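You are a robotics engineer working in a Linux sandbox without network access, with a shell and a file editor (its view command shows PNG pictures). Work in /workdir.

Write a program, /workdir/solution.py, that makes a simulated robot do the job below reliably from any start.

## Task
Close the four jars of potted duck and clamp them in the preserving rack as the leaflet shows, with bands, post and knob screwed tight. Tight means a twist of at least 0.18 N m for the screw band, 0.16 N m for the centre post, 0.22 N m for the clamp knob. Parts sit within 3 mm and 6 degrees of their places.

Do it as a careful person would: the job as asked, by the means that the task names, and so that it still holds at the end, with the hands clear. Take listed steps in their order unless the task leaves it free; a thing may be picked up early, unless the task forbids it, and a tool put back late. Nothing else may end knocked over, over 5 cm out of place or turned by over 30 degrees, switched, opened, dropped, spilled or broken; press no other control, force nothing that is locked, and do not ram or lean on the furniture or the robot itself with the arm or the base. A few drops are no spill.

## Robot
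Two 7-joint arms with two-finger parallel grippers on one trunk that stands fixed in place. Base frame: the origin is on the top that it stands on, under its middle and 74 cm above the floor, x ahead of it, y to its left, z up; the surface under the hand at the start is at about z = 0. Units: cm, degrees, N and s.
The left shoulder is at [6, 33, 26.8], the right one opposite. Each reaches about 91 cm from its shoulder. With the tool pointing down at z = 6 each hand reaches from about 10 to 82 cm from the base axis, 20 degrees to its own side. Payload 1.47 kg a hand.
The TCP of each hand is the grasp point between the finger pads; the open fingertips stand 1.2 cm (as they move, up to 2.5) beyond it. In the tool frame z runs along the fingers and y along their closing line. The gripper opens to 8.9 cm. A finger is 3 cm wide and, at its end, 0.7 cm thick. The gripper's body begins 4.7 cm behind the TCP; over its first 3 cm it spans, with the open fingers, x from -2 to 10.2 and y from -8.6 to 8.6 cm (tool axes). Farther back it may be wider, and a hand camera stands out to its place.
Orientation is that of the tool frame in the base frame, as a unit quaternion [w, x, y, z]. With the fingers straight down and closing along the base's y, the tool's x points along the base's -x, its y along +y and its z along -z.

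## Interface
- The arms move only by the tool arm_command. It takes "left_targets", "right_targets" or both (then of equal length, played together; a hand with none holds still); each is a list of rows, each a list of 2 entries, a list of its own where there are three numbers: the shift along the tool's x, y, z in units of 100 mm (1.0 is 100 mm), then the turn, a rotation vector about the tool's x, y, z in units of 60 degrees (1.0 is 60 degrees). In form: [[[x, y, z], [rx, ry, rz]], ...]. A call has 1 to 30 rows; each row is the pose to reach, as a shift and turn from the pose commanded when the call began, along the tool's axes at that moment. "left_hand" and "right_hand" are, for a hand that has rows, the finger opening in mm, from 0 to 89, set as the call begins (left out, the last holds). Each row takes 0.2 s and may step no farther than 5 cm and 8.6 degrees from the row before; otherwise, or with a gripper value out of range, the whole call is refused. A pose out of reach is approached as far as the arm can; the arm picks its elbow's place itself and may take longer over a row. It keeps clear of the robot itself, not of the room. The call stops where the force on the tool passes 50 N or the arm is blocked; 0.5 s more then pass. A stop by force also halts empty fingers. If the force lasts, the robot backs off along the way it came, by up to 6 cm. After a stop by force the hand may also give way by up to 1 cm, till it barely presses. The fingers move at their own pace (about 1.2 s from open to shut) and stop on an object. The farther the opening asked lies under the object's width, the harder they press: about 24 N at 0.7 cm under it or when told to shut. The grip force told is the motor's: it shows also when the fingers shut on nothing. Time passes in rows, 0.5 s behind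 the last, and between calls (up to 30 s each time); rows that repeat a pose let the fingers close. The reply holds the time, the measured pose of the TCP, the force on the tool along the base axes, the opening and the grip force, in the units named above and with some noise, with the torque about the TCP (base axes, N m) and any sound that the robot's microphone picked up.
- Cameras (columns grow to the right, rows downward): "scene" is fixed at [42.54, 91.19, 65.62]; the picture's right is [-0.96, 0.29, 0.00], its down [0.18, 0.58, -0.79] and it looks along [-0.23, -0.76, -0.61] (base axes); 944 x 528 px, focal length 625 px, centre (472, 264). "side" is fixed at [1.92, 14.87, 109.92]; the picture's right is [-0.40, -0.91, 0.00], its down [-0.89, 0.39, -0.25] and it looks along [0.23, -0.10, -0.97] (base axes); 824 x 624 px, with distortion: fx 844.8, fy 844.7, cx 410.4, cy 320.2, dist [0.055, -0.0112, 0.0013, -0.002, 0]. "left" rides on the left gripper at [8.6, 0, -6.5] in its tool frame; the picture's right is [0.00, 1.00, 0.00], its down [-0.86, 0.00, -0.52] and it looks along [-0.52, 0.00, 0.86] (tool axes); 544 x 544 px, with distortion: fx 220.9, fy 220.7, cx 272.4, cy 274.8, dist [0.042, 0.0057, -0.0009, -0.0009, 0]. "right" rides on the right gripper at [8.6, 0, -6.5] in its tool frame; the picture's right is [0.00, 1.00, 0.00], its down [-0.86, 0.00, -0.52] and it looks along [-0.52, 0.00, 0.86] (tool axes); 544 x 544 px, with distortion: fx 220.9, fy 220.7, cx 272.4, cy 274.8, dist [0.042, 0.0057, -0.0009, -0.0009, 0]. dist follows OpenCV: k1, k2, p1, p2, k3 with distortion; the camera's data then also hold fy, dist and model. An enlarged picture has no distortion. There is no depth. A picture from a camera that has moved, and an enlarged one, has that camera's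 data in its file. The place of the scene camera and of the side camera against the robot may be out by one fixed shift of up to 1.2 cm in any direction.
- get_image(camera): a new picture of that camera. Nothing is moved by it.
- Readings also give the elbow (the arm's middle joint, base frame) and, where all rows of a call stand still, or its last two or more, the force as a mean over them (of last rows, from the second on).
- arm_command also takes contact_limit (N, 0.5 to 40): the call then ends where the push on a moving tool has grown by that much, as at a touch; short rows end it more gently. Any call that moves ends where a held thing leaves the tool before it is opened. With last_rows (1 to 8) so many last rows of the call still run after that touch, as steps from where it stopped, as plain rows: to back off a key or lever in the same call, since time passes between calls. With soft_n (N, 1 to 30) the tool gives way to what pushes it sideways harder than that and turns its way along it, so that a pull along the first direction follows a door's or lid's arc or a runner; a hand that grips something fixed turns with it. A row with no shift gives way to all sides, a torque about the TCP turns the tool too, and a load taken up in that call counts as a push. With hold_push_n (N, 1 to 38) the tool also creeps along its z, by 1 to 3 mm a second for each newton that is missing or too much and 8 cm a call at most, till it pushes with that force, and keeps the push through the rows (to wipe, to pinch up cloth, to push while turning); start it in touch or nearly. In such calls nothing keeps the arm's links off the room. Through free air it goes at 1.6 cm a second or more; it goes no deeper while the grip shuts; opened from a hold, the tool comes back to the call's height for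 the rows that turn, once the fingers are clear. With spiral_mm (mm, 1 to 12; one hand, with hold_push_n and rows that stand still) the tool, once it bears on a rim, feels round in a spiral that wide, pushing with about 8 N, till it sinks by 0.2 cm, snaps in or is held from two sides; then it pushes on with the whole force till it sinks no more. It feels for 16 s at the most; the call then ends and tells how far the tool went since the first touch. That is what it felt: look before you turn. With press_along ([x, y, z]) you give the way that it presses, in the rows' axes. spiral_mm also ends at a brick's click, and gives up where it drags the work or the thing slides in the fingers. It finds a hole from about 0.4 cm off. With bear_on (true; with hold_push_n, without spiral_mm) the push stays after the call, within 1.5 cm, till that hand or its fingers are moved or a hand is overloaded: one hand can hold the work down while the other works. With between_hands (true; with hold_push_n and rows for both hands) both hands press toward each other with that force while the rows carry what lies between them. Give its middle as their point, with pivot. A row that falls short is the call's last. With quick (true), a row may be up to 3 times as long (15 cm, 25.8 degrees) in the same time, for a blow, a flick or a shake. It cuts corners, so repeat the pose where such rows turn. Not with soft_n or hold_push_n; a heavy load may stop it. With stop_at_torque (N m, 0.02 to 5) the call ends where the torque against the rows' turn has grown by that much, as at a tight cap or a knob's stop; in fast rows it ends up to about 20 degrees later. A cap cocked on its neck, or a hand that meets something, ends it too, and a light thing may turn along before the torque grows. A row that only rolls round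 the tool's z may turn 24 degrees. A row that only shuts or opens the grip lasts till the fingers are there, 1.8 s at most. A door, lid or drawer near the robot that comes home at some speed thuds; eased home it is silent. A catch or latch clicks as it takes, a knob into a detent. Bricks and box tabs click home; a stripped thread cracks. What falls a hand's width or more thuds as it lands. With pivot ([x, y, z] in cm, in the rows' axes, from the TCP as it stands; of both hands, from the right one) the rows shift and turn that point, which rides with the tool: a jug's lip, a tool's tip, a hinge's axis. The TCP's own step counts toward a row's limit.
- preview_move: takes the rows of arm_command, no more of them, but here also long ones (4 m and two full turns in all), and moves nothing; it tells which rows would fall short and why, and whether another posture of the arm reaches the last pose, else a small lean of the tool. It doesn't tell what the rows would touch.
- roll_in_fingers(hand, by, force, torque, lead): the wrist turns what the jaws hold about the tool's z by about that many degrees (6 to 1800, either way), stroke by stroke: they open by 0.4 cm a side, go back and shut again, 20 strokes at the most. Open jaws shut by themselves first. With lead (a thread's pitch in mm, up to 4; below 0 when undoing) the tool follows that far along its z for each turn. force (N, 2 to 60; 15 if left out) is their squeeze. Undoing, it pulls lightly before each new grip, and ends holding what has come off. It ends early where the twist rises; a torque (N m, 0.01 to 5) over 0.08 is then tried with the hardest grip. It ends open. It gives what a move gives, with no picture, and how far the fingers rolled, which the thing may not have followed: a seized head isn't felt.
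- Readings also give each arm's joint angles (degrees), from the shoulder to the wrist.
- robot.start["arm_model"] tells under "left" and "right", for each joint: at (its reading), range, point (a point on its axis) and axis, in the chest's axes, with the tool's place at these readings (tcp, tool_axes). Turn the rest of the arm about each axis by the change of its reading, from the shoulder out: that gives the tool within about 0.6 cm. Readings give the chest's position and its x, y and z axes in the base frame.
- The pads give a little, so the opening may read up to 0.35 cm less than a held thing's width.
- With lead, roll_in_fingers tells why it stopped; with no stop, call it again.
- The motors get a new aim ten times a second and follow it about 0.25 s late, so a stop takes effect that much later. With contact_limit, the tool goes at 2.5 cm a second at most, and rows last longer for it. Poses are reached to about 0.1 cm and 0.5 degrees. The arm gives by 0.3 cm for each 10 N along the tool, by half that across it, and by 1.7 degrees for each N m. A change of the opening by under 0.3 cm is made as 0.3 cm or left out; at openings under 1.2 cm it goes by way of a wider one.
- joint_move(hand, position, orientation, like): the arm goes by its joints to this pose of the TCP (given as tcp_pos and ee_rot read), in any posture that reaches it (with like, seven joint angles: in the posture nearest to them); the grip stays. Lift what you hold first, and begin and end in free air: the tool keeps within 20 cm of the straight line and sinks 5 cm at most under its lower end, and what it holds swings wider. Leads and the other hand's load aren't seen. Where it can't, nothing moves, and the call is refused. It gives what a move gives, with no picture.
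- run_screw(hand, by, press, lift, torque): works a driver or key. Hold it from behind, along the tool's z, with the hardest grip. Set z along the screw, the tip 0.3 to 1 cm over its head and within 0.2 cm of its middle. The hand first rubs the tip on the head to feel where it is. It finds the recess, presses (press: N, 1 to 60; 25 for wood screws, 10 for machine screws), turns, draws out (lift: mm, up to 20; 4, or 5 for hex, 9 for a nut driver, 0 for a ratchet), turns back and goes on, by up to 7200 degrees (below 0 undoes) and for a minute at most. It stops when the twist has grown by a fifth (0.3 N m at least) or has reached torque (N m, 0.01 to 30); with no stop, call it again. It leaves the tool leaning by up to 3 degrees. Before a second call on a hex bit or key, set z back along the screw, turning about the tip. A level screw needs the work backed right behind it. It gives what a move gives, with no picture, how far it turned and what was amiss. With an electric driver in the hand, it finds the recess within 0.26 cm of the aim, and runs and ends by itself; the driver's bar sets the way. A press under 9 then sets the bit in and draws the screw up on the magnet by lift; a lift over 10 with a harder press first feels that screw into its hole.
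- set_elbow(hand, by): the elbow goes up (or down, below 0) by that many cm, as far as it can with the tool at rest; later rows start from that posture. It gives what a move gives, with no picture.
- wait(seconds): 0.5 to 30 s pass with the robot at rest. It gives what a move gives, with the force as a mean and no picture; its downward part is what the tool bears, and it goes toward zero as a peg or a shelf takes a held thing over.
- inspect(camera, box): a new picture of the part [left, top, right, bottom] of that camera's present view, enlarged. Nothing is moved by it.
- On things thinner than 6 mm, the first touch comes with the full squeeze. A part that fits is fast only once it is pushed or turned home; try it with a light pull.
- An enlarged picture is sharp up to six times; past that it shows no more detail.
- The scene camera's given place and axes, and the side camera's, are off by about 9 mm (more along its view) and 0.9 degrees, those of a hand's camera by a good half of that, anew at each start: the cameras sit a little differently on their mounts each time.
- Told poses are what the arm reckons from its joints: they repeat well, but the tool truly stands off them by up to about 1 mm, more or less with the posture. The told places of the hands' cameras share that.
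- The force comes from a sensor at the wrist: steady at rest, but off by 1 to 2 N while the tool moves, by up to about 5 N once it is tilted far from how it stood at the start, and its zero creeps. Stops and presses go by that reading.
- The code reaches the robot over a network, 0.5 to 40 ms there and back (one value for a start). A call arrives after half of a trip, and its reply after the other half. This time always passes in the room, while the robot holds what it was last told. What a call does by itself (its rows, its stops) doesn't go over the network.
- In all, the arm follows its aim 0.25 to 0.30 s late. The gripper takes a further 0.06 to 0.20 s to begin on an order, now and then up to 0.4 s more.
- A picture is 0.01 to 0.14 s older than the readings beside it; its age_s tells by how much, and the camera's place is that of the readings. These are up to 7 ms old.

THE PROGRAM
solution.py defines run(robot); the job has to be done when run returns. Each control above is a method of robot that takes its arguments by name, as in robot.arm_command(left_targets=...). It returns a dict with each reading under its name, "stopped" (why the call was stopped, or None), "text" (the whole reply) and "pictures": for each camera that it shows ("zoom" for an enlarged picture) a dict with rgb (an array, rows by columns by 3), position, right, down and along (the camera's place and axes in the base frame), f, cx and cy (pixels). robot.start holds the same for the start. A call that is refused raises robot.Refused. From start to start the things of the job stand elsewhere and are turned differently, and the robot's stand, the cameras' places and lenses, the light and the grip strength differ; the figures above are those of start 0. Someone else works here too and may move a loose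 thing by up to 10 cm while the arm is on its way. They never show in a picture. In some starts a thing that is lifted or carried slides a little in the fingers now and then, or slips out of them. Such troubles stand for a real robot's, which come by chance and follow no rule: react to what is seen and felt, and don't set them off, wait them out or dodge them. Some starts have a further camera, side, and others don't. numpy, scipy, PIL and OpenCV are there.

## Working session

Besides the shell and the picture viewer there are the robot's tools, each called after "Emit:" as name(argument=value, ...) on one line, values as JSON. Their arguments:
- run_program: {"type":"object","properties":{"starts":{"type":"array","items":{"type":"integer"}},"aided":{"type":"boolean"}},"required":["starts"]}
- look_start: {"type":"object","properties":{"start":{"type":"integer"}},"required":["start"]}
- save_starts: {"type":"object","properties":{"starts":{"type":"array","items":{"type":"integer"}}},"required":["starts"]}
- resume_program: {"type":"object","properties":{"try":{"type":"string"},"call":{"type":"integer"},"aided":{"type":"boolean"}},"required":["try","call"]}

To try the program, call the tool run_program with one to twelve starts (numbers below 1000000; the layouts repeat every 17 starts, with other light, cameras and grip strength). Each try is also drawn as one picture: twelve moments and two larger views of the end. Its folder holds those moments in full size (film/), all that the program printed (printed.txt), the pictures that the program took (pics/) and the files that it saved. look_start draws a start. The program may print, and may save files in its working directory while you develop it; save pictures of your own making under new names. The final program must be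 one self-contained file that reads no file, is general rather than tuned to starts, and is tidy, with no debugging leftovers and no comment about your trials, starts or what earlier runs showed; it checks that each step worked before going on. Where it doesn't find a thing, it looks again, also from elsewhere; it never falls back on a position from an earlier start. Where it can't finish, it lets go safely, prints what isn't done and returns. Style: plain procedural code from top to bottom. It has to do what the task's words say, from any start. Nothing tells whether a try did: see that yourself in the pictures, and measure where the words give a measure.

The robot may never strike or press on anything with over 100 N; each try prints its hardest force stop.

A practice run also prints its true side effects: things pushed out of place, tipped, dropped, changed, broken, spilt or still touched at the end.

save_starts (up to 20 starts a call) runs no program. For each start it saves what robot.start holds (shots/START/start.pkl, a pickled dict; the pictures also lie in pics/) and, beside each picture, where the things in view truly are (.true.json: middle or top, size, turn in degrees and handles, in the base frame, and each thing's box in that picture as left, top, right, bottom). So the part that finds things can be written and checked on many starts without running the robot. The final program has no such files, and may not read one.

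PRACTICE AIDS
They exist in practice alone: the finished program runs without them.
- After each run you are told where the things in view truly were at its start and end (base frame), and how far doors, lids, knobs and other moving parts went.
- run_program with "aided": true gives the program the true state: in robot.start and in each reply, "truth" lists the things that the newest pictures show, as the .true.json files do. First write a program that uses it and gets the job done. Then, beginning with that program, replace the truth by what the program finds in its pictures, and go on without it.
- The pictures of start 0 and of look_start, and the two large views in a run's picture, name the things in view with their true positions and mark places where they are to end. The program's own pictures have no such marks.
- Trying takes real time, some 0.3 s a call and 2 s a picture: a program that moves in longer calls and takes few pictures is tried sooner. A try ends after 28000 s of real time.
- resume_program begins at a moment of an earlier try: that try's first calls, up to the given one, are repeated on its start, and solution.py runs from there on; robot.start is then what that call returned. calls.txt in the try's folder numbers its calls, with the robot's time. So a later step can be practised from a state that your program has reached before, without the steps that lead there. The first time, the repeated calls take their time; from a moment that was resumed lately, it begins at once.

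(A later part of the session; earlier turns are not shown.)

```bash
cd /workdir && ls && wc -l dev/main.py dev/trace.py solution.py && cat dev/main.py
```

```text
dev
montage.py
pics
runs
shots
solution.py
start0
v
  685 dev/main.py
   37 dev/trace.py
  729 solution.py
 1451 total
"""Closes four jars of potted duck and clamps them in the preserving rack.

Lengths are in cm and angles in degrees. A pose is a 4 x 4 matrix; a part's own frame has its
origin in the middle of its underside and z along its axis.
"""
import cv2
import numpy as np
from numpy.linalg import inv, norm
from scipy.optimize import least_squares
from scipy.spatial.transform import Rotation

X, Y, Z = 0, 1, 2
OTHER = {"left": "right", "right": "left"}
SIDE = {"left": 1, "right": -1}

# The arms.
SHOULDER = {"left": np.array([6.0, 33.0, 26.8]), "right": np.array([6.0, -33.0, 26.8])}
JOINT_SIGN = {"left": np.array([-1, 1, -1, 1, -1, 1, -1]), "right": np.ones(7)}
JOINT_LOW = np.array([-171, -80, -171, 30, -171, -90, -170])
JOINT_HIGH = np.array([171, 114, 171, 177, 171, 174, 170])
UPPER_ARM = np.array([5.25, 0, 29.3])
FOREARM = np.array([-7.75, 0, 34.25])
WRIST = np.array([-7.6, 0, 24.7])
FLANGE = np.diag([-1.0, -1.0, 1.0])
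HOVER = 22
BLOCKED = 100

# The rack.
PLATE = 0.66
RINGS = [(4.3, 4.3), (-4.3, 4.3), (-4.3, -4.3), (4.3, -4.3)]
HOLES = [(1.4 * i, 1.4 * j) for i in range(-6, 7) for j in range(-6, 7) if 1.2 < np.hypot(i, j) < 6.4]
CROSS_ARM = np.array([(0.3, 1.8), (4.88, 6.37), (6.37, 4.88), (1.8, 0.3)])
CROSS_EDGES = [[(*start * flip, 0.33), (*end * flip, 0.33)] for start, end in zip(CROSS_ARM, CROSS_ARM[1:])
               for flip in ((1, 1), (1, -1), (-1, 1), (-1, -1))]

# How things look. circles: (x, y, radius, height); walls: (radius, low, high) of cylinders whose
# sides show; opaque: (x, y, inner radius, outer radius, low, high) of tubes that hide edges;
# face: (radius, height) of a ring on the top face, where the colour is taken.
LOOKS = {
    "rack": dict(
        circles=[(0, 0, 9.75, PLATE)] + [(x, y, r, 2.06) for x, y in RINGS for r in (2.86, 2.98)]
        + [(x, y, 0.17, PLATE) for x, y in HOLES],
        opaque=[(x, y, 2.69, 2.98, PLATE, 2) for x, y in RINGS], face=(9.3, PLATE)),
    "leaflet": dict(
        lines=[[(0, -21.4, 0.2), (0, 21.4, 0.2)]] + [[(0, y, 0.2), (6, y, 9)] for y in (-21.4, 0, 21.4)],
        face=(0, 0)),
    "cross": dict(
        circles=[(0, 0, 0.33, 1.8), (0, 0, 1.68, 1.75)], lines=CROSS_EDGES,
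        opaque=[(0, 0, -1, 1.68, 0, 1.75)], face=(1.0, 1.8)),
    "knob": dict(
        circles=[(0, 0, 0.32, 2.1), (0, 0, 1.85, 2.1), (0, 0, 1.87, 0.7)],
        opaque=[(0, 0, -1, 1.85, 0.7, 2.1)], face=(1.1, 2.1)),
    "band": dict(
        circles=[(0, 0, 1.576, 2.1), (0, 0, 2.548, 2.04), (0, 0, 2.55, 0.08)], walls=[(2.545, 0, 2)],
        opaque=[(0, 0, 1.58, 2.5, 1.8, 2.04), (0, 0, 2.25, 2.54, 0, 2)], face=(2.05, 2.1)),
    "jar": dict(
        circles=[(0, 0, 1.92, 6.2), (0, 0, 1.94, 7.2), (0, 0, 2.245, 7.2), (0, 0, 2.245, 5.8),
                 (0, 0, 2.45, 4.92), (0, 0, 2.6, 0.15)], walls=[(2.59, 0.3, 5.2)],
        opaque=[(0, 0, -1, 2.44, 0, 4.92), (0, 0, -1, 2.24, 4.92, 5.8), (0, 0, -1, 1.92, 5.8, 6.2)],
        face=(1.2, 6.2)),
    "lid": dict(
        circles=[(0, 0, 2.217, 1.25), (0, 0, 2.235, 0.8), (0, 0, 1.868, 0.8), (0, 0, 1.75, 0),
                 (0, 0, 2.25, 0.64)],
        opaque=[(0, 0, 1.8, 2.25, 0, 0.78)], face=(1.0, 1.3)),
    "post": dict(
        circles=[(0, 0, 1.21, 8), (0, 0, 0.2, 11), (0, 0, 0.29, 8), (0, 0, 1.245, 5.1), (0, 0, 0.91, 1.45),
                 (0, 0, 0.9, 0)], walls=[(0.9, 0, 5.1), (1.245, 5.1, 8), (0.29, 8, 11)],
        opaque=[(0, 0, -1, 0.9, 0, 5.1), (0, 0, -1, 1.22, 5.1, 8), (0, 0, -1, 0.29, 8, 10.9)], face=(0.8, 8)),
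}

# How parts are handled. body: (radius, low, high) of the cylinders that they fill; width and tips: the
# width that is gripped and the fingertips' height on the part; entry and rest: how far over its final
# place a part first meets its seat, and how far over it it rests before it is screwed.
PARTS = {
    "rack": dict(count=1, body=[(9.8, 0, 0.7), (9.1, 0, 2.1)]),
    "post": dict(count=1, body=[(1.25, 0, 8), (0.3, 8, 11)], width=2.5, tips=5.1, entry=1.45, rest=0.4),
    "jar": dict(count=4, body=[(2.6, 0, 7.2)], width=5.2, tips=3.5, entry=1.45, rest=0),
    "lid": dict(count=4, body=[(2.25, 0, 1.3)], width=4.5, tips=0.75, entry=0.65, rest=0),
    "band": dict(count=4, body=[(2.55, 0, 2.1)], width=5.1, tips=0.4, entry=1.85, rest=0.55),
    "cross": dict(count=1, body=[(8, 0, 0.5), (1.7, 0, 1.8)], width=3.4, tips=0.6, entry=2.9, rest=0),
    "knob": dict(count=1, body=[(1.9, 0, 2.1)], width=3.8, tips=0.6, entry=1.1, rest=0.7),
    "leaflet": dict(count=1, body=[]),
}
DIRECTIONS = 12

rig = {}
things = []


# ---------------------------------------------------------------- poses

def spin(axis, degrees):
    """Rotation matrices about a coordinate axis."""
    angle = np.radians(degrees)
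    i, j = (axis + 1) % 3, (axis + 2) % 3
    matrix = np.zeros(np.shape(angle) + (3, 3))
    matrix[..., axis, axis] = 1
    matrix[..., i, i] = matrix[..., j, j] = np.cos(angle)
    matrix[..., j, i] = np.sin(angle)
    matrix[..., i, j] = -np.sin(angle)
    return matrix


def frame(position=(0, 0, 0), rotation=np.eye(3)):
    position = np.asarray(position, float)
    pose = np.zeros(np.broadcast_shapes(position.shape[:-1], rotation.shape[:-2]) + (4, 4))
    pose[..., :3, :3], pose[..., :3, 3], pose[..., 3, 3] = rotation, position, 1
    return pose


def up(distance):
    return frame([0, 0, distance])


def turned(degrees, axis=Z):
    return frame(rotation=spin(axis, degrees))


def pointing(position, yaw, pitch=0):
    """A tool pose with the fingers down, the camera toward yaw and the fingers swung that way by pitch."""
    return frame(position, spin(Z, yaw) @ spin(X, 180) @ spin(Y, pitch))


def nudge(steps):
    """Poses from shifts and rotation vectors."""
    steps = np.asarray(steps, float)
    return frame(steps[..., :3], Rotation.from_rotvec(steps[..., 3:], degrees=True).as_matrix())


def carry(pose, points):
    return points @ np.swapaxes(pose[..., :3, :3], -1, -2) + pose[..., None, :3, 3]


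def lean(pose):
    """The angle between a pose's z and the vertical."""
    return np.degrees(np.arccos(np.clip(pose[..., Z, Z], -1, 1)))


def bearing(origin, target):
    return np.degrees(np.arctan2(target[Y] - origin[Y], target[X] - origin[X]))


def upright(pose):
    return frame(pose[:3, 3], spin(Z, bearing((0, 0), pose[:3, X])))


def top(thing):
    return carry(thing["pose"], np.array([[0, 0, LOOKS[thing["kind"]]["face"][1]]]))[0]


# ---------------------------------------------------------------- the arms' geometry

def forward(hand, joints):
    """The tool's pose and the balls (x, y, z, radius) that fill the arm, from its joint angles."""
    joints = np.asarray(joints) * JOINT_SIGN[hand]
    links = [spin(Z, joints[..., 0])]
    for k in range(1, 7):
        links.append(links[-1] @ spin(Y if k % 2 else Z, joints[..., k]))
    elbow = SHOULDER[hand] + links[2] @ UPPER_ARM
    wrist = elbow + links[3] @ FOREARM
    centres = [elbow, SHOULDER[hand] + links[2] @ [0, 0, 21], wrist, wrist + links[5] @ [-7.6, 0, 3]]
    centres += [elbow + links[3] @ [-7.75, 0, length] for length in (5, 12, 19, 26)]
    centres = np.stack(centres, -2)
    radii = np.broadcast_to([7, 6, 6, 4.8, 5, 5, 5, 5.5], centres.shape[:-1])
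    return frame(wrist + links[5] @ WRIST, links[6] @ FLANGE), np.concatenate([centres, radii[..., None]], -1)


def postures(hand, pose):
    """All the joint angles, in steps of the last joint, that bring the tool to a pose."""
    q7 = np.tile(np.arange(-170, 170, 1.5), 4)
    wrist_branch, shoulder_branch = np.repeat([[1, 1, -1, -1], [1, -1, 1, -1]], len(q7) // 4, axis=1)
    link6 = pose[:3, :3] @ FLANGE @ spin(Z, -q7)
    span = pose[:3, 3] - link6 @ WRIST - SHOULDER[hand]
    upper, fore = norm(UPPER_ARM), norm(FOREARM)
    straight = np.arccos(UPPER_ARM @ FOREARM / (upper * fore))
    with np.errstate(invalid="ignore"):
        q4 = np.degrees(straight + np.arccos(((span ** 2).sum(1) - upper ** 2 - fore ** 2) / (2 * upper * fore)))
        span4 = spin(Y, -q4) @ UPPER_ARM + FOREARM
        span6 = np.einsum("nji,nj->ni", link6, span)
        sin5 = -span6[:, Y] / span4[:, X]
        cos5 = wrist_branch * np.sqrt(1 - sin5 ** 2)
    q5 = np.degrees(np.arctan2(sin5, cos5))
    q6 = np.degrees(np.arctan2(span4[:, X] * cos5, span4[:, Z]) - np.arctan2(span6[:, X], span6[:, Z]))
    q6 = (q6 + 180) % 360 - 180
    link3 = link6 @ spin(Y, -q6) @ spin(Z, -q5) @ spin(Y, -q4)
    q2 = shoulder_branch * np.degrees(np.arccos(np.clip(link3[:, Z, Z], -1, 1)))
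    q1 = np.degrees(np.arctan2(shoulder_branch * link3[:, Y, Z], shoulder_branch * link3[:, X, Z]))
    q3 = np.degrees(np.arctan2(shoulder_branch * link3[:, Z, Y], -shoulder_branch * link3[:, Z, X]))
    joints = np.stack([q1, q2, q3, q4, q5, q6, q7], 1) * JOINT_SIGN[hand]
    return joints[((joints > JOINT_LOW) & (joints < JOINT_HIGH)).all(1)]


def finger_length(gap):
    """How far the fingertips stand beyond the TCP at an opening."""
    return np.sqrt(5.5 ** 2 - (gap / 2 - 0.9) ** 2) - 3.0


def gripper(gap):
    """The balls that fill the gripper, in the tool's frame."""
    half, tip = gap / 2, finger_length(gap)
    finger = [(x, half + 0.35, tip - 0.4, 0.4) for x in (-1.1, 0, 1.1)]
    finger += [(x, half + out, tip - back, out) for x in (-0.85, 0.85) for out, back in ((0.55, 1.6), (0.7, 3))]
    finger += [(0, half + 1.4, tip - 4.3, 1.1), (0, half + 2.2, -3.8, 1.2), (0, half + 3, -5.6, 1.4),
               (0, 4.6, -7.5, 1.7), (0, 2.5, -6.6, 2.2), (0, 1.5, -9.5, 3.1), (-3.6, 0.8, -9.2, 1.7)]
    body = [(0, 0, -6.6, 2.2), (0, 0, -13, 3.9), (0, 0, -17, 4.2), (8.6, 0, -6.7, 1.8), (6, 0, -8.5, 1.2)]
    return np.array(finger + [(x, -y, z, r) for x, y, z, r in finger] + body)


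def placed(poses, balls):
    """Balls carried to each of the poses."""
    centres = carry(poses, balls[:, :3])
    return np.concatenate([centres, np.broadcast_to(balls[:, 3:], centres.shape[:-1] + (1,))], -1)


# ---------------------------------------------------------------- keeping clear

def obstacles(hand, skip=(), other_joints=None):
    """What an arm must keep clear of, as poses and sizes (half x, half y, radius, low, high, rounding)."""
    blocks = [(frame(), (200, 200, 0, -9, 0, 0)), (frame([78, 0, 0]), (10, 200, 0, 0, 200, 0)),
              (frame(), (0, 0, 2.2, 0, 150, 0)), (frame(), (0, 0, 5, 0, 10, 0)),
              (frame([-2.5, 0, 0]), (10.5, 3, 0, 9.5, 14, 0))]
    for shoulder in SHOULDER.values():
        base = frame([*shoulder[:2], 0])
        blocks += [(base, (0, 0, 6.4, 0, 2, 0)), (base, (0, 0, 5, 0, 20, 0)), (base, (0, 0, 7.5, 20, 34, 0))]
    for thing in things:
        if thing["kind"] == "leaflet":
            blocks.append((thing["pose"] @ turned(34, Y) @ frame([5, 0, 0]), (5, 21.5, 0, 0, 31, 0)))
        elif not any(thing is skipped for skipped in skip):
            blocks += [(thing["pose"], (0, 0, *body, 0)) for body in PARTS[thing["kind"]]["body"]]
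    other_tool, other_arm = forward(OTHER[hand], rig["parked"][OTHER[hand]] if other_joints is None else other_joints)
    for ball in np.concatenate([other_arm, placed(other_tool, gripper(5.2))]):
        blocks.append((frame(ball[:3]), (0, 0, 0, 0, 0, ball[3])))
    return inv(np.array([pose for pose, _ in blocks])), np.array([size for _, size in blocks], float)


def crowding(balls, around, margin):
    """A cost for each set of balls that grows as they come within the margin of obstacles."""
    frames, sizes = around
    sets = len(balls)
    balls = balls.reshape(-1, 4)
    local, sizes = carry(frames, balls[:, :3]), sizes[:, None]
    flat = norm(np.maximum(np.abs(local[..., :2]) - sizes[..., :2], 0), axis=-1) - sizes[..., 2]
    tall = np.maximum(sizes[..., 3] - local[..., Z], local[..., Z] - sizes[..., 4])
    room = np.hypot(np.maximum(flat, 0), np.maximum(tall, 0)) - sizes[..., 5] - balls[:, 3]
    room = room.reshape(len(frames), sets, -1).min(2)
    return 4 * (np.clip(1 - room / margin, 0, 2) ** 2).max(0) + (np.clip(1 - room / margin, 0, 2) ** 2).sum(0) \
        + BLOCKED * (room.min(0) < -0.1)


def strain(hand, joints, around):
    """A cost for each posture: low with the elbow up, the joints off their limits and the arm in the clear."""
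    poses, balls = forward(hand, joints)
    slack = np.minimum(joints - JOINT_LOW, JOINT_HIGH - joints)
    aside = joints[:, 0] * JOINT_SIGN[hand][0] - bearing(SHOULDER[hand], poses[0, :3, 3])
    return (0.015 * (np.abs(joints[:, 2]) + np.abs(joints[:, 4]) + np.abs(aside)) + 3 * (joints[:, 5] < 10)
            + 3 * (np.clip(1 - slack / 18, 0, 1) ** 2).sum(1) + crowding(balls, around, 5))


def hovering(pose):
    return up(max(HOVER - pose[Z, 3], 0)) @ pose


def best_way(hand, ways, gap, around, bias=0, roll=0, limit=BLOCKED):
    """Chooses among ways, each a list of tool poses from a hover inward.

    Returns the cost, the index of the way and the joint angles along it. With roll, the last joint has
    to be able to turn that far clockwise.
    """
    ways = np.asarray(ways)
    costs = bias + crowding(placed(ways, gripper(gap)), around, 2)
    best = (limit, None, None)
    for index in np.argsort(costs):
        if costs[index] >= best[0]:
            break
        inner, outer = postures(hand, ways[index, -1]), postures(hand, ways[index, 0])
        inner = inner[np.abs(inner[:, 6] + JOINT_SIGN[hand][6] * roll) < JOINT_HIGH[6] - 10 * (roll > 0)]
        if len(inner) and len(outer):
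            apart = norm(inner[:, None] - outer, axis=2)
            outer = outer[apart.argmin(1)]
            total = costs[index] + strain(hand, inner, around) + 0.5 * strain(hand, outer, around) \
                + BLOCKED * (apart.min(1) > 90)
            k = total.argmin()
            if total[k] < best[0]:
                best = (total[k], index, (outer[k], inner[k]))
    return best


def route(hand, target):
    """The postures to pass on the way to a target posture."""
    start = np.array(rig["now"][hand + "_joint angles"])
    around = obstacles(hand, other_joints=rig["now"][OTHER[hand] + "_joint angles"])
    balls = gripper(rig["now"][hand + "_finger_gap"])
    if rig["held"][hand]:
        part, grip = rig["held"][hand]
        load = [(0, 0, height, radius) for radius, low, high in PARTS[part["kind"]]["body"] for height in (low, high)]
        balls = np.concatenate([balls, placed(inv(grip), np.array(load))])
    halfway = forward(hand, (start + target) / 2)[0]
    middle = forward(hand, np.array([start, target]))[0][:, :3, 3].mean(0)
    routes = [[start, target]]
    for x, z in ((middle[X], middle[Z] + 3), (middle[X] + 8, middle[Z] + 3), (36, 30), (30, 38)):
        options = postures(hand, frame([x, middle[Y], z], halfway[:3, :3]))
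        if len(options):
            routes.append([start, options[norm(options - (start + target) / 2, axis=1).argmin()], target])
    costs = []
    for stops in routes:
        poses, arm = forward(hand, np.linspace(stops[:-1], stops[1:], 13))
        tips = poses[..., :3, 3]
< truncated lines 321-413 >
...zeros((DIRECTIONS,) + edges.shape, np.float16)
    for k in range(DIRECTIONS):
        alike = np.abs((direction - k + DIRECTIONS / 2) % DIRECTIONS - DIRECTIONS / 2) < 1.1
        distances[k] = np.minimum(cv2.distanceTransform((~(edges & alike)).astype(np.uint8), cv2.DIST_L2, 5), 250)
    return distances


def as_view(hand, shot):
    told = camera_pose(shot)
    return dict(pose=told @ rig["mount"][hand], tool=told @ inv(rig["lens"][hand]), rgb=shot["rgb"], f=shot["f"],
                centre=np.array([shot["cx"], shot["cy"]]), distances=edge_distances(shot["rgb"]))


def enlarged(hand, box):
    return rig["robot"].inspect(camera=hand, box=[int(edge) for edge in box])["pictures"]["zoom"]


def wide_view(hand):
    """One sharp picture of all that a hand's camera sees beyond the fingers, joined from six."""
    focal, centre, rgb = 640, 820, np.zeros((1060, 1640, 3), np.uint8)
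    for left in (0, 177, 354):
        for upper in (0, 160):
            shot = enlarged(hand, (left, upper, left + 190, upper + 190))
            scale = focal / shot["f"]
            shift = centre - scale * np.array([shot["cx"], shot["cy"]]) + (scale - 1) / 2
            cv2.warpAffine(shot["rgb"], np.c_[scale * np.eye(2), shift], rgb.shape[1::-1], rgb,
                           borderMode=cv2.BORDER_TRANSPARENT)
    return as_view(hand, dict(shot, rgb=rgb, f=focal, cx=centre, cy=centre))


def close_view(hand, kind, pose, margin=1.5):
    """An enlarged picture of the place where a thing is thought to be."""
    camera = rig["robot"].start["pictures"][hand]
    corners = [(x * (radius + margin), y * (radius + margin), height) for radius, low, high in PARTS[kind]["body"]
               for height in (low, high) for x, y in ((1, 0), (-1, 0), (0, 1), (0, -1))]
    seen = carry(inv(tool(hand) @ rig["lens"][hand] @ rig["mount"][hand]) @ pose, np.array(corners))
    rays = seen[:, :2] / np.maximum(seen[:, 2:], 1)
    at = rays * (1 + 0.045 * np.minimum((rays ** 2).sum(1, keepdims=True), 2)) * camera["f"] + (camera["cx"], camera["cy"])
    size = camera["rgb"].shape[0]
    half = np.clip(np.ptp(at, axis=0).max() / 2, 46, size / 2)
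    middle = np.clip((at.min(0) + at.max(0)) / 2, half, size - half)
    return as_view(hand, enlarged(hand, np.r_[middle - half, middle + half]))


def pixels(view, poses, points):
    seen = carry((inv(view["pose"]) @ poses).astype(np.float32), points.astype(np.float32))
    return seen[..., :2] / np.maximum(seen[..., 2:], 0.1) * np.float32(view["f"]) + view["centre"].astype(np.float32)


def outline(looks, eye):
    """Points and tangents of the edges that show to an eye in the thing's frame."""
    points, tangents = [], []
    for x, y, radius, height in looks.get("circles", []):
        angles = np.linspace(0, 2 * np.pi, int(min(4 + 16 * radius, 44)), endpoint=False) + 0.7 * height
        points.append(np.stack([x + radius * np.cos(angles), y + radius * np.sin(angles), 0 * angles + height], 1))
        tangents.append(np.stack([-np.sin(angles), np.cos(angles), 0 * angles], 1))
    lines = list(looks.get("lines", []))
    for radius, low, high in looks.get("walls", []):
        if norm(eye[:2]) > 1.5 * radius:
            for angle in np.arctan2(eye[Y], eye[X]) + np.array([-1, 1]) * np.arccos(radius / norm(eye[:2])):
                lines.append([(radius * np.cos(angle), radius * np.sin(angle), height) for height in (low, high)])
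    for start, end in np.array(lines):
        points.append(np.linspace(start, end, int(min(3 + 2.5 * norm(end - start), 42)))[1:-1])
        tangents.append(np.tile((end - start) / norm(end - start), (len(points[-1]), 1)))
    points, tangents = np.concatenate(points), np.concatenate(tangents)
    rays, shown = eye - points + 1e-6, np.ones(len(points), bool)
    for x, y, inner, outer, low, high in looks.get("opaque", []):
        reach = (np.linspace(low + 0.02, high - 0.02, 24)[:, None] - points[:, Z]) / rays[:, Z]
        radius = norm(points[:, :2] + reach[..., None] * rays[:, :2] - (x, y), axis=2)
        shown &= ~((reach > 0) & (reach < 1) & (radius > inner + 0.03) & (radius < outer - 0.03)).any(0)
    return points[shown], tangents[shown]


def support(view, poses, edges, slack):
    """For each pose, the share of an outline that lies on edges of the picture, within slack pixels."""
    points, tangents = edges
    at = pixels(view, poses, points)
    run = pixels(view, poses, points + 0.05 * tangents) - at
    direction = np.rint(np.arctan2(run[..., 1], run[..., 0]) / np.pi * DIRECTIONS).astype(int) % DIRECTIONS
    height, width = view["rgb"].shape[:2]
    column, row = np.clip(at[..., 0], 0, width - 1).astype(int), np.clip(at[..., 1], 0, height - 1).astype(int)
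    inside = (column > 0) & (column < width - 1) & (row > 0) & (row < height - 1)
    return (inside / (1 + (view["distances"][direction, row, column].astype(np.float32) / slack) ** 2)).mean(-1)


def fit(view, kind, pose, spread, tries=3, rounds=28):
    """The pose near a guess at which a thing's outline suits the picture best, and how well it does.

    spread tells how uncertain the guess is, as shifts of its top face and turns about it.
    """
    spread = np.maximum(spread, 1e-4)
    pivot = up(LOOKS[kind]["face"][1])
    scale = view["f"] / max((inv(view["pose"]) @ pose @ pivot)[Z, 3], 5)
    random = np.random.default_rng(0)
    results = []
    for attempt in range(tries):
        mean, cover, found = np.zeros(6), np.diag(spread ** 2), pose
        if attempt % 3 == 1:
            cover[3:5, 3:5] *= 0.01
        coarse = max(spread[X] * scale * (0.2 if attempt % 3 == 2 else 0.5), 2)
        for k, slack in enumerate(np.geomspace(coarse, 1.5, rounds)):
            if k % 7 == 0:
                edges = outline(LOOKS[kind], (inv(found) @ view["pose"])[:3, 3])
            steps = random.multivariate_normal(mean, cover, 240, check_valid="ignore")
            scores = support(view, pose @ pivot @ nudge(steps) @ inv(pivot), edges, slack)
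            scores -= 0.005 * ((steps / spread) ** 2).sum(1)
            best = steps[np.argsort(-scores)[:30]]
            cover = 0.3 * cover + 0.7 * (best - mean).T @ (best - mean) / len(best)
            mean = best.mean(0)
            found = pose @ pivot @ nudge(mean) @ inv(pivot)
        results.append((float(support(view, found, edges, 2)) - 0.005 * ((mean / spread) ** 2).sum(), attempt, found))
    score, _, found = max(results)
    return found, score


def colour_suits(view, kind, poses):
    """Whether the top face at each pose has the colour of that kind of thing."""
    radius, height = LOOKS[kind]["face"]
    ring = carry(turned(np.arange(0, 360, 45)), np.array([[radius, 0, height]]))[:, 0]
    at = pixels(view, poses, np.r_[ring, [[0, 0, height]]])
    at = np.clip(at, 0, np.array(view["rgb"].shape[1::-1]) - 1).astype(int)
    samples = view["rgb"][at[..., 1], at[..., 0]] + 1.0
    red, green, blue = np.moveaxis(np.median(samples[..., :-1, :], -2), -1, 0)
    middle = samples[..., -1, :].sum(-1) / (red + green + blue)
    grey = (green > 0.8 * red) & (green < 1.2 * red) & (blue > 0.75 * green)
    return {"jar": (green > 0.75 * red) & (blue < 0.86 * green) & (blue > 0.25 * green),
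            "lid": (green > 0.9 * red) & (blue > 0.76 * green) & (green > 80),
            "band": (blue < 0.45 * green) | ((red > 235) & (middle < 0.8)),
            "knob": (green < 0.5 * red) | ((red > 200) & (green < 0.85 * red) & (blue > 0.85 * green)),
            "post": grey, "cross": grey}.get(kind, red > 0)


def doubt(kind, shift, tilt):
    return [shift, shift, shift, tilt, tilt, 3 * (kind in ("rack", "cross", "leaflet"))]


def candidates(view, kind):
    """Poses at which a thing of a kind may be standing in a wide view, each with its score."""
    looks = LOOKS[kind]
    height = looks["face"][1]
    keyed = kind in ("rack", "cross")
    level = 0 if kind in ("rack", "leaflet") else 0.45
    xs, ys = np.arange(42 if kind == "leaflet" else -9, 62, 0.35), np.arange(-52, 84, 0.35)
    spots = np.stack(np.meshgrid(xs, ys, level, indexing="ij"), -1)[:, :, 0]
    at = pixels(view, up(height), spots)
    inside = ((at > 5) & (at < np.array(view["rgb"].shape[1::-1]) - 5)).all(2)
    rims = dict(circles=[circle for circle in looks["circles"] if circle[:2] == (0, 0)]) if keyed else looks
    edges = [each[::2] for each in outline(rims, np.array([0, 0, 50.0]))]
    slack = 0.25 * view["f"] / (view["pose"][Z, 3] - height)
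    scores = np.zeros(inside.shape, np.float32)
    scores[inside] = np.concatenate([support(view, poses, edges, slack) * colour_suits(view, kind, poses)
                                     for poses in np.array_split(frame(spots[inside]), 30)])
    peaks = (scores == cv2.dilate(scores, np.ones((9, 9)))) & (scores > 0.35)
    found = []
    for spot in spots[peaks][np.argsort(-scores[peaks])[:PARTS[kind]["count"] + (8 if level else 0)]]:
        poses = frame(spot, spin(Z, np.arange(-45, 45, 3.0) if keyed else np.zeros(1)))
        pose = poses[support(view, poses, outline(looks, view["pose"][:3, 3] - spot), slack).argmax()]
        found.append(fit(view, kind, pose, doubt(kind, 0.6, 12 if level else 1), rounds=21))
    return sorted(found, key=lambda each: -each[1])


# ---------------------------------------------------------------- finding things

def known(kind, fitted=False):
    return [thing for thing in things if thing["kind"] == kind and thing["fitted"] == fitted]


def forget(thing):
    things[:] = [each for each in things if each is not thing]


def covers(view, thing, point):
    """Whether a point lies, in a view, in front of or behind a thing."""
    ray = point - view["pose"][:3, 3]
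    for radius, low, high in PARTS[thing["kind"]]["body"][-1:] if thing["kind"] == "cross" else PARTS[thing["kind"]]["body"]:
        axis = carry(thing["pose"], np.linspace([0, 0, low], [0, 0, high], 6)) - view["pose"][:3, 3]
        if norm(np.cross(axis, ray / norm(ray)), axis=1).min() < radius + 0.3:
            return True
    return False


def look_around(hand, kinds):
    """Enters the things of these kinds that a hand's camera sees from where it is."""
    wide = wide_view(hand)
    for kind in kinds:
        for pose, score in candidates(wide, kind):
            thing = dict(kind=kind, pose=pose, score=score, fitted=False, trouble=0)
            same = [each for each in things if each["kind"] == kind and norm(top(each) - top(thing)) < 3]
            hidden = any(covers(wide, each, top(thing)) for each in things
                         if each["kind"] not in (kind, "rack") and each["score"] > score - 0.1)
            if score < 0.45 or hidden or any(each["fitted"] or each["score"] > 0.7 for each in same):
                continue
            if kind != "leaflet":
                view = close_view(hand, kind, pose)
                thing["pose"], thing["score"] = fit(view, kind, pose, doubt(kind, 0.4, 1 if kind == "rack" else 10), 6)
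                if not colour_suits(view, kind, thing["pose"]) or abs(thing["pose"][Z, 3] - 0.5) > 2:
                    continue
            if thing["score"] > max([0.45] + [each["score"] for each in same]):
                for each in same:
                    forget(each)
                things.append(thing)
        spare = PARTS[kind]["count"] - len(known(kind, fitted=True))
        for thing in sorted(known(kind), key=lambda each: -each["score"])[spare:]:
            forget(thing)


def lookouts():
    """Tool poses that overlook the table: first from above, then from lower down and aslant."""
    high = [(hand, pointing([23, y, 44], 0, 14)) for hand, y in (("left", 16), ("left", 58), ("right", 2), ("right", -20))]
    low = [(hand, pointing([x, y, 32], yaw * SIDE[hand], 5))
           for hand, x, y, yaw in (("left", 38, 30, 60), ("left", 32, 60, -40), ("right", 40, -18, 50), ("right", 22, -6, -20))]
    return high + low


def missing(kinds):
    return [kind for kind in kinds if len(known(kind)) + len(known(kind, fitted=True)) < PARTS[kind]["count"]]


def survey(kinds):
    """Looks from one place after another till all the things of these kinds are known."""
    for hand, pose in lookouts():
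        if not missing(kinds):
            return
        if bring(hand, rest_posture(hand, pose)):
            look_around(hand, kinds)


def calibrate(hand, rack):
    """Finds how a hand's camera truly sits on its mount, from views of the rack all round the tool's axis."""
    around = obstacles(hand)
    heading = bearing(SHOULDER[hand], rack["pose"][:3, 3])
    for pitch in (0, 20, 40):
        aim = pointing(rack["pose"][:3, 3], heading, pitch)
        poses = [aim @ turned(roll) @ frame([-aside, 0, -distance])
                 for roll, aside, distance in ((-135, 0, 17), (-45, 0, 22), (45, 0, 17), (135, 0, 22), (80, 6, 20))]
        plans = [best_way(hand, [[pose]], 8.9, around) for pose in poses]
        if all(cost < 15 for cost, _, _ in plans):
            break
    cameras, sights = [], []
    for _, _, joints in plans:
        if joints and bring(hand, joints[0]):
            view = close_view(hand, "rack", rack["pose"])
            pose, score = fit(view, "rack", rack["pose"], [0.7, 0.7, 0.7, 1.5, 1.5, 2], rounds=35)
            if score > 0.55:
                cameras.append(view["pose"] @ inv(rig["mount"][hand]))
                sights.append(inv(view["pose"]) @ pose)
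    if len(sights) < 4:
        return False
    corners = np.array([(x, y, PLATE) for x in (-7, 7) for y in (-7, 7)])

    def errors(step):
        points = carry(np.array(cameras) @ nudge(step) @ np.array(sights), corners)
        return np.r_[(points - points.mean(0)).ravel(), (points[..., Z] - PLATE).ravel(), 0.04 * step]

    solution = least_squares(errors, np.zeros(6), loss="soft_l1", f_scale=0.05)
    if np.abs(solution.fun).max() > 0.25:
        return False
    rig["mount"][hand] = nudge(solution.x)
    rack["pose"] = upright(cameras[0] @ rig["mount"][hand] @ sights[0])
    rack["pose"][Z, 3] = 0
    return True


def take_stock():
    """Calibrates both hand cameras on the rack and finds all the parts."""
    for hand in SIDE:
        for _ in range(3):
            survey(["rack"])
            if missing(["rack"]):
                raise RuntimeError("the rack is not to be seen")
            if calibrate(hand, known("rack")[0]):
                break
            forget(known("rack")[0])
        else:
            raise RuntimeError(f"the {hand} camera could not be calibrated")
    for hand, pose in lookouts()[:4]:
        if bring(hand, rest_posture(hand, pose)):
            look_around(hand, [kind for kind in LOOKS if kind != "rack"])
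    survey(list(LOOKS))


def begin(robot):
    things.clear()
    rig.update(robot=robot, now=robot.start, held=dict.fromkeys(SIDE), mount=dict.fromkeys(SIDE, frame()))
    rig["lens"] = {hand: inv(tool(hand)) @ camera_pose(robot.start["pictures"][hand]) for hand in SIDE}
    rig["parked"] = {hand: rest_posture(hand, pointing([27, 61 * side, 38], 55 * side)) for hand, side in SIDE.items()}
```

```bash
cd /workdir && cat dev/trace.py && tail -30 solution.py && ls runs dev
```

```text
# ================= development tracing =================
import pickle, time, traceback
np.set_printoptions(precision=2, suppress=True, linewidth=200)
_t = dict(n=0)
def _log(*a): print('[%4.0f]' % rig['now']['time_s'], *a, flush=True)
def _pose(p): return '%s lean %.1f' % (p[:3, 3], lean(p))
def _draw(view, kind, pose, name):
    im = (255 * (view['rgb'][:, :, ::-1] / 255.) ** 0.8).astype(np.uint8).copy()
    for u in pixels(view, pose, outline(LOOKS[kind], (inv(pose) @ view['pose'])[:3, 3])[0]):
        cv2.circle(im, (int(u[0]), int(u[1])), 1, (255, 0, 255), -1)
    cv2.imwrite(name + '.jpg', im, [1, 85])
def _things():
    for t in things: _log('   thing', t['kind'], 'fitted' if t['fitted'] else '', (t['pose'] @ up(PARTS[t['kind']]['body'][-1][2] / 2 if PARTS[t['kind']]['body'] else 0))[:3, 3], 'lean %.0f score %.2f' % (lean(t['pose']), t['score']))
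_order = order
def order(control, **a):
    try: s = _order(control, **a)
    except Exception as e:
        _log('REFUSED', control, {k: np.round(v, 1).tolist() if k in ('position', 'like') else v for k, v in a.items() if 'targets' not in k}, str(e)[:200]); raise
    n = rig['now']; h = a.get('hand') or ('left' if 'left_targets' in a else 'right')
    skip = ('time_s', 'left_', 'right_', 'chest')
    ex = ' | '.join(l for l in n['text'].split('\n') if l and not l.startswith(skip) and 'allow a turn' not in l)
    q = np.array(n[h + '_joint angles'])
    d = ' DIFF %.0f' % np.abs(q - a['like']).max() if 'like' in a and np.abs(q - a['like']).max() > 15 else ''
    _log(control[:5], h[0], {k: v for k, v in a.items() if k not in ('hand', 'position', 'orientation', 'like') and 'targets' not in k} or '', n[h + '_tcp_pos'], 'q', q.round().astype(int).tolist(), 'gap', n[h + '_finger_gap'], 'F', n[h + '_wrist_force'], 'Tz', n[h + '_ft_torque'][2], d, 'STOP ' + s if s else '', ex[:250])
    return s
_fit = fit
def fit(view, kind, pose, spread, *a, **k):
    p, s = _fit(view, kind, pose, spread, *a, **k)
    if view['rgb'].shape[1] < 1000:
        _t['n'] += 1; d = inv(pose) @ p
        _log('  fit#%d' % _t['n'], kind, _pose(p), 'score %.2f' % s, 'delta', as_step(d)); _draw(view, kind, p, 'fit%03d_%s' % (_t['n'], kind))
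    return p, s
_calibrate = calibrate
def calibrate(hand, rack):
    ok = _calibrate(hand, rack); _log('MOUNT', hand, ok, as_step(rig['mount'][hand]).round(4).tolist()); return ok
    for t in things: _log('   thing', t['kind'], 'fitted' if t['fitted'] else '', (t['pose'] @ up(PARTS[t['kind']]['body'][-1][2] / 2 if PARTS[t['kind']]['body'] else 0))[:3, 3], 'lean %.0f score %.2f' % (lean(t['pose']), t['score']))
_order = order
def order(control, **a):
    try: s = _order(control, **a)
    except Exception as e:
        _log('REFUSED', control, {k: np.round(v, 1).tolist() if k in ('position', 'like') else v for k, v in a.items() if 'targets' not in k}, str(e)[:200]); raise
    n = rig['now']; h = a.get('hand') or ('left' if 'left_targets' in a else 'right')
    skip = ('time_s', 'left_', 'right_', 'chest')
    ex = ' | '.join(l for l in n['text'].split('\n') if l and not l.startswith(skip) and 'allow a turn' not in l)
    q = np.array(n[h + '_joint angles'])
    d = ' DIFF %.0f' % np.abs(q - a['like']).max() if 'like' in a and np.abs(q - a['like']).max() > 15 else ''
    _log(control[:5], h[0], {k: v for k, v in a.items() if k not in ('hand', 'position', 'orientation', 'like') and 'targets' not in k} or '', n[h + '_tcp_pos'], 'q', q.round().astype(int).tolist(), 'gap', n[h + '_finger_gap'], 'F', n[h + '_wrist_force'], 'Tz', n[h + '_ft_torque'][2], d, 'STOP ' + s if s else '', ex[:250])
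    return s
_fit = fit
def fit(view, kind, pose, spread, *a, **k):
    p, s = _fit(view, kind, pose, spread, *a, **k)
    if view['rgb'].shape[1] < 1000:
        _t['n'] += 1; d = inv(pose) @ p
        _log('  fit#%d' % _t['n'], kind, _pose(p), 'score %.2f' % s, 'delta', as_step(d)); _draw(view, kind, p, 'fit%03d_%s' % (_t['n'], kind))
    return p, s
_calibrate = calibrate
def calibrate(hand, rack):
    ok = _calibrate(hand, rack); _log('MOUNT', hand, ok, as_step(rig['mount'][hand]).round(4).tolist()); return ok
def run(robot):
    begin(robot)
    import sys
    try: take_stock()
    except Exception: traceback.print_exc(file=sys.stdout)
    _things(); pickle.dump(things,open('things.pkl','wb'))
    print('\n'*60)
dev:
base.py
cal0.py
cal1.py
k2.py
kin.py
kin2.py
kin3.py
m_left0.npy
main.py
meas.py
mounts.pkl
see.py
t_cal.py
t_fit.py
t_geo.py
t_ref.py
t_sur.py
t_sur2.py
trace.py

runs:
002_start0
003_start0
004_start0
005_start0
006_start0
007_start0
008_start0
009_start0
010_start0
010_start1
010_start10
010_start11
010_start2
010_start3
010_start4
010_start5
010_start6
010_start7
010_start8
010_start9
011_start0
011_start6
011_start8
```

```bash
cd /workdir && sed -n 318,416p dev/main.py
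```

```text
    rig["now"] = getattr(rig["robot"], control)(**arguments)
    return rig["now"]["stopped"]


def tool(hand):
    w, x, y, z = rig["now"][hand + "_ee_rot"]
    return frame(rig["now"][hand + "_tcp_pos"], Rotation.from_quat([x, y, z, w]).as_matrix())


def steer(hand, steps, **options):
    """Moves the tool through steps, each a shift and a rotation vector from its present aim."""
    rows = [[(step[:3] / 10).tolist(), (step[3:] / 60).tolist()] for step in np.asarray(steps, float)]
    return order("arm_command", **{hand + "_targets": rows}, **options)


def as_step(pose):
    return np.r_[pose[:3, 3], Rotation.from_matrix(pose[:3, :3]).as_rotvec(degrees=True)]


def glide(hand, goal, pace=3.5, **options):
    """Moves the tool to a pose in a straight line."""
    step = as_step(inv(tool(hand)) @ goal)
    count = int(min(max(norm(step[:3]) / pace, norm(step[3:]) / 7), 29)) + 1
    return steer(hand, np.linspace(0, 1, count + 1)[1:, None] * step, **options)


def set_gap(hand, gap):
    """Drives the fingers to an opening and returns the one that they reach."""
    steer(hand, np.zeros((1, 6)), **{hand + "_hand": round(10 * gap, 1)})
    return rig["now"][hand + "_finger_gap"]


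def rise(hand):
    if tool(hand)[Z, 3] < HOVER - 2:
        glide(hand, hovering(tool(hand)))


def travel(hand, joints):
    """Takes an arm through free air to a posture; tells whether it got there."""
    rise(hand)
    if np.abs(joints - rig["now"][hand + "_joint angles"]).max() < 2:
        return True
    for stop in route(hand, joints):
        pose = forward(hand, stop)[0]
        x, y, z, w = Rotation.from_matrix(pose[:3, :3]).as_quat().tolist()
        try:
            order("joint_move", hand=hand, position=pose[:3, 3].tolist(), orientation=[w, x, y, z], like=stop.tolist())
        except rig["robot"].Refused:
            continue
    return norm(as_step(inv(tool(hand)) @ pose)) < 3


def park(hand):
    return travel(hand, rig["parked"][hand])


def bring(hand, joints):
    """Parks the other arm and takes this one to a posture."""
    park(OTHER[hand])
    return travel(hand, joints)


def rest_posture(hand, pose):
    options = postures(hand, pose)
    return options[strain(hand, options, (inv(frame())[None], np.zeros((1, 6)))).argmin()]


# ---------------------------------------------------------------- pictures

def camera_pose(shot):
    return frame(shot["position"], np.stack([shot["right"], shot["down"], shot["along"]], 1))


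def edge_distances(rgb):
    """For each direction of an edge, how far each pixel is from an edge that runs that way."""
    soft = cv2.GaussianBlur(np.sqrt(rgb.astype(np.float32) + 10), (0, 0), 1.3)
    across, down = cv2.Sobel(soft, -1, 1, 0), cv2.Sobel(soft, -1, 0, 1)
    channel = np.argmax(across ** 2 + down ** 2, 2)[..., None]
    across, down = (200 * np.take_along_axis(slope, channel, 2)[..., 0] for slope in (across, down))
    floor = np.clip(2 * np.median(np.hypot(across, down)), 50, 120)
    edges = cv2.Canny(across.astype(np.int16), down.astype(np.int16), floor, 2 * floor, L2gradient=True) > 0
    direction = np.arctan2(across, -down) / np.pi * DIRECTIONS
    distances = np.zeros((DIRECTIONS,) + edges.shape, np.float16)
    for k in range(DIRECTIONS):
        alike = np.abs((direction - k + DIRECTIONS / 2) % DIRECTIONS - DIRECTIONS / 2) < 1.1
        distances[k] = np.minimum(cv2.distanceTransform((~(edges & alike)).astype(np.uint8), cv2.DIST_L2, 5), 250)
    return distances


def as_view(hand, shot):
    told = camera_pose(shot)
    return dict(pose=told @ rig["mount"][hand], tool=told @ inv(rig["lens"][hand]), rgb=shot["rgb"], f=shot["f"],
                centre=np.array([shot["cx"], shot["cy"]]), distances=edge_distances(shot["rgb"]))


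def enlarged(hand, box):
    return rig["robot"].inspect(camera=hand, box=[int(edge) for edge in box])["pictures"]["zoom"]
```

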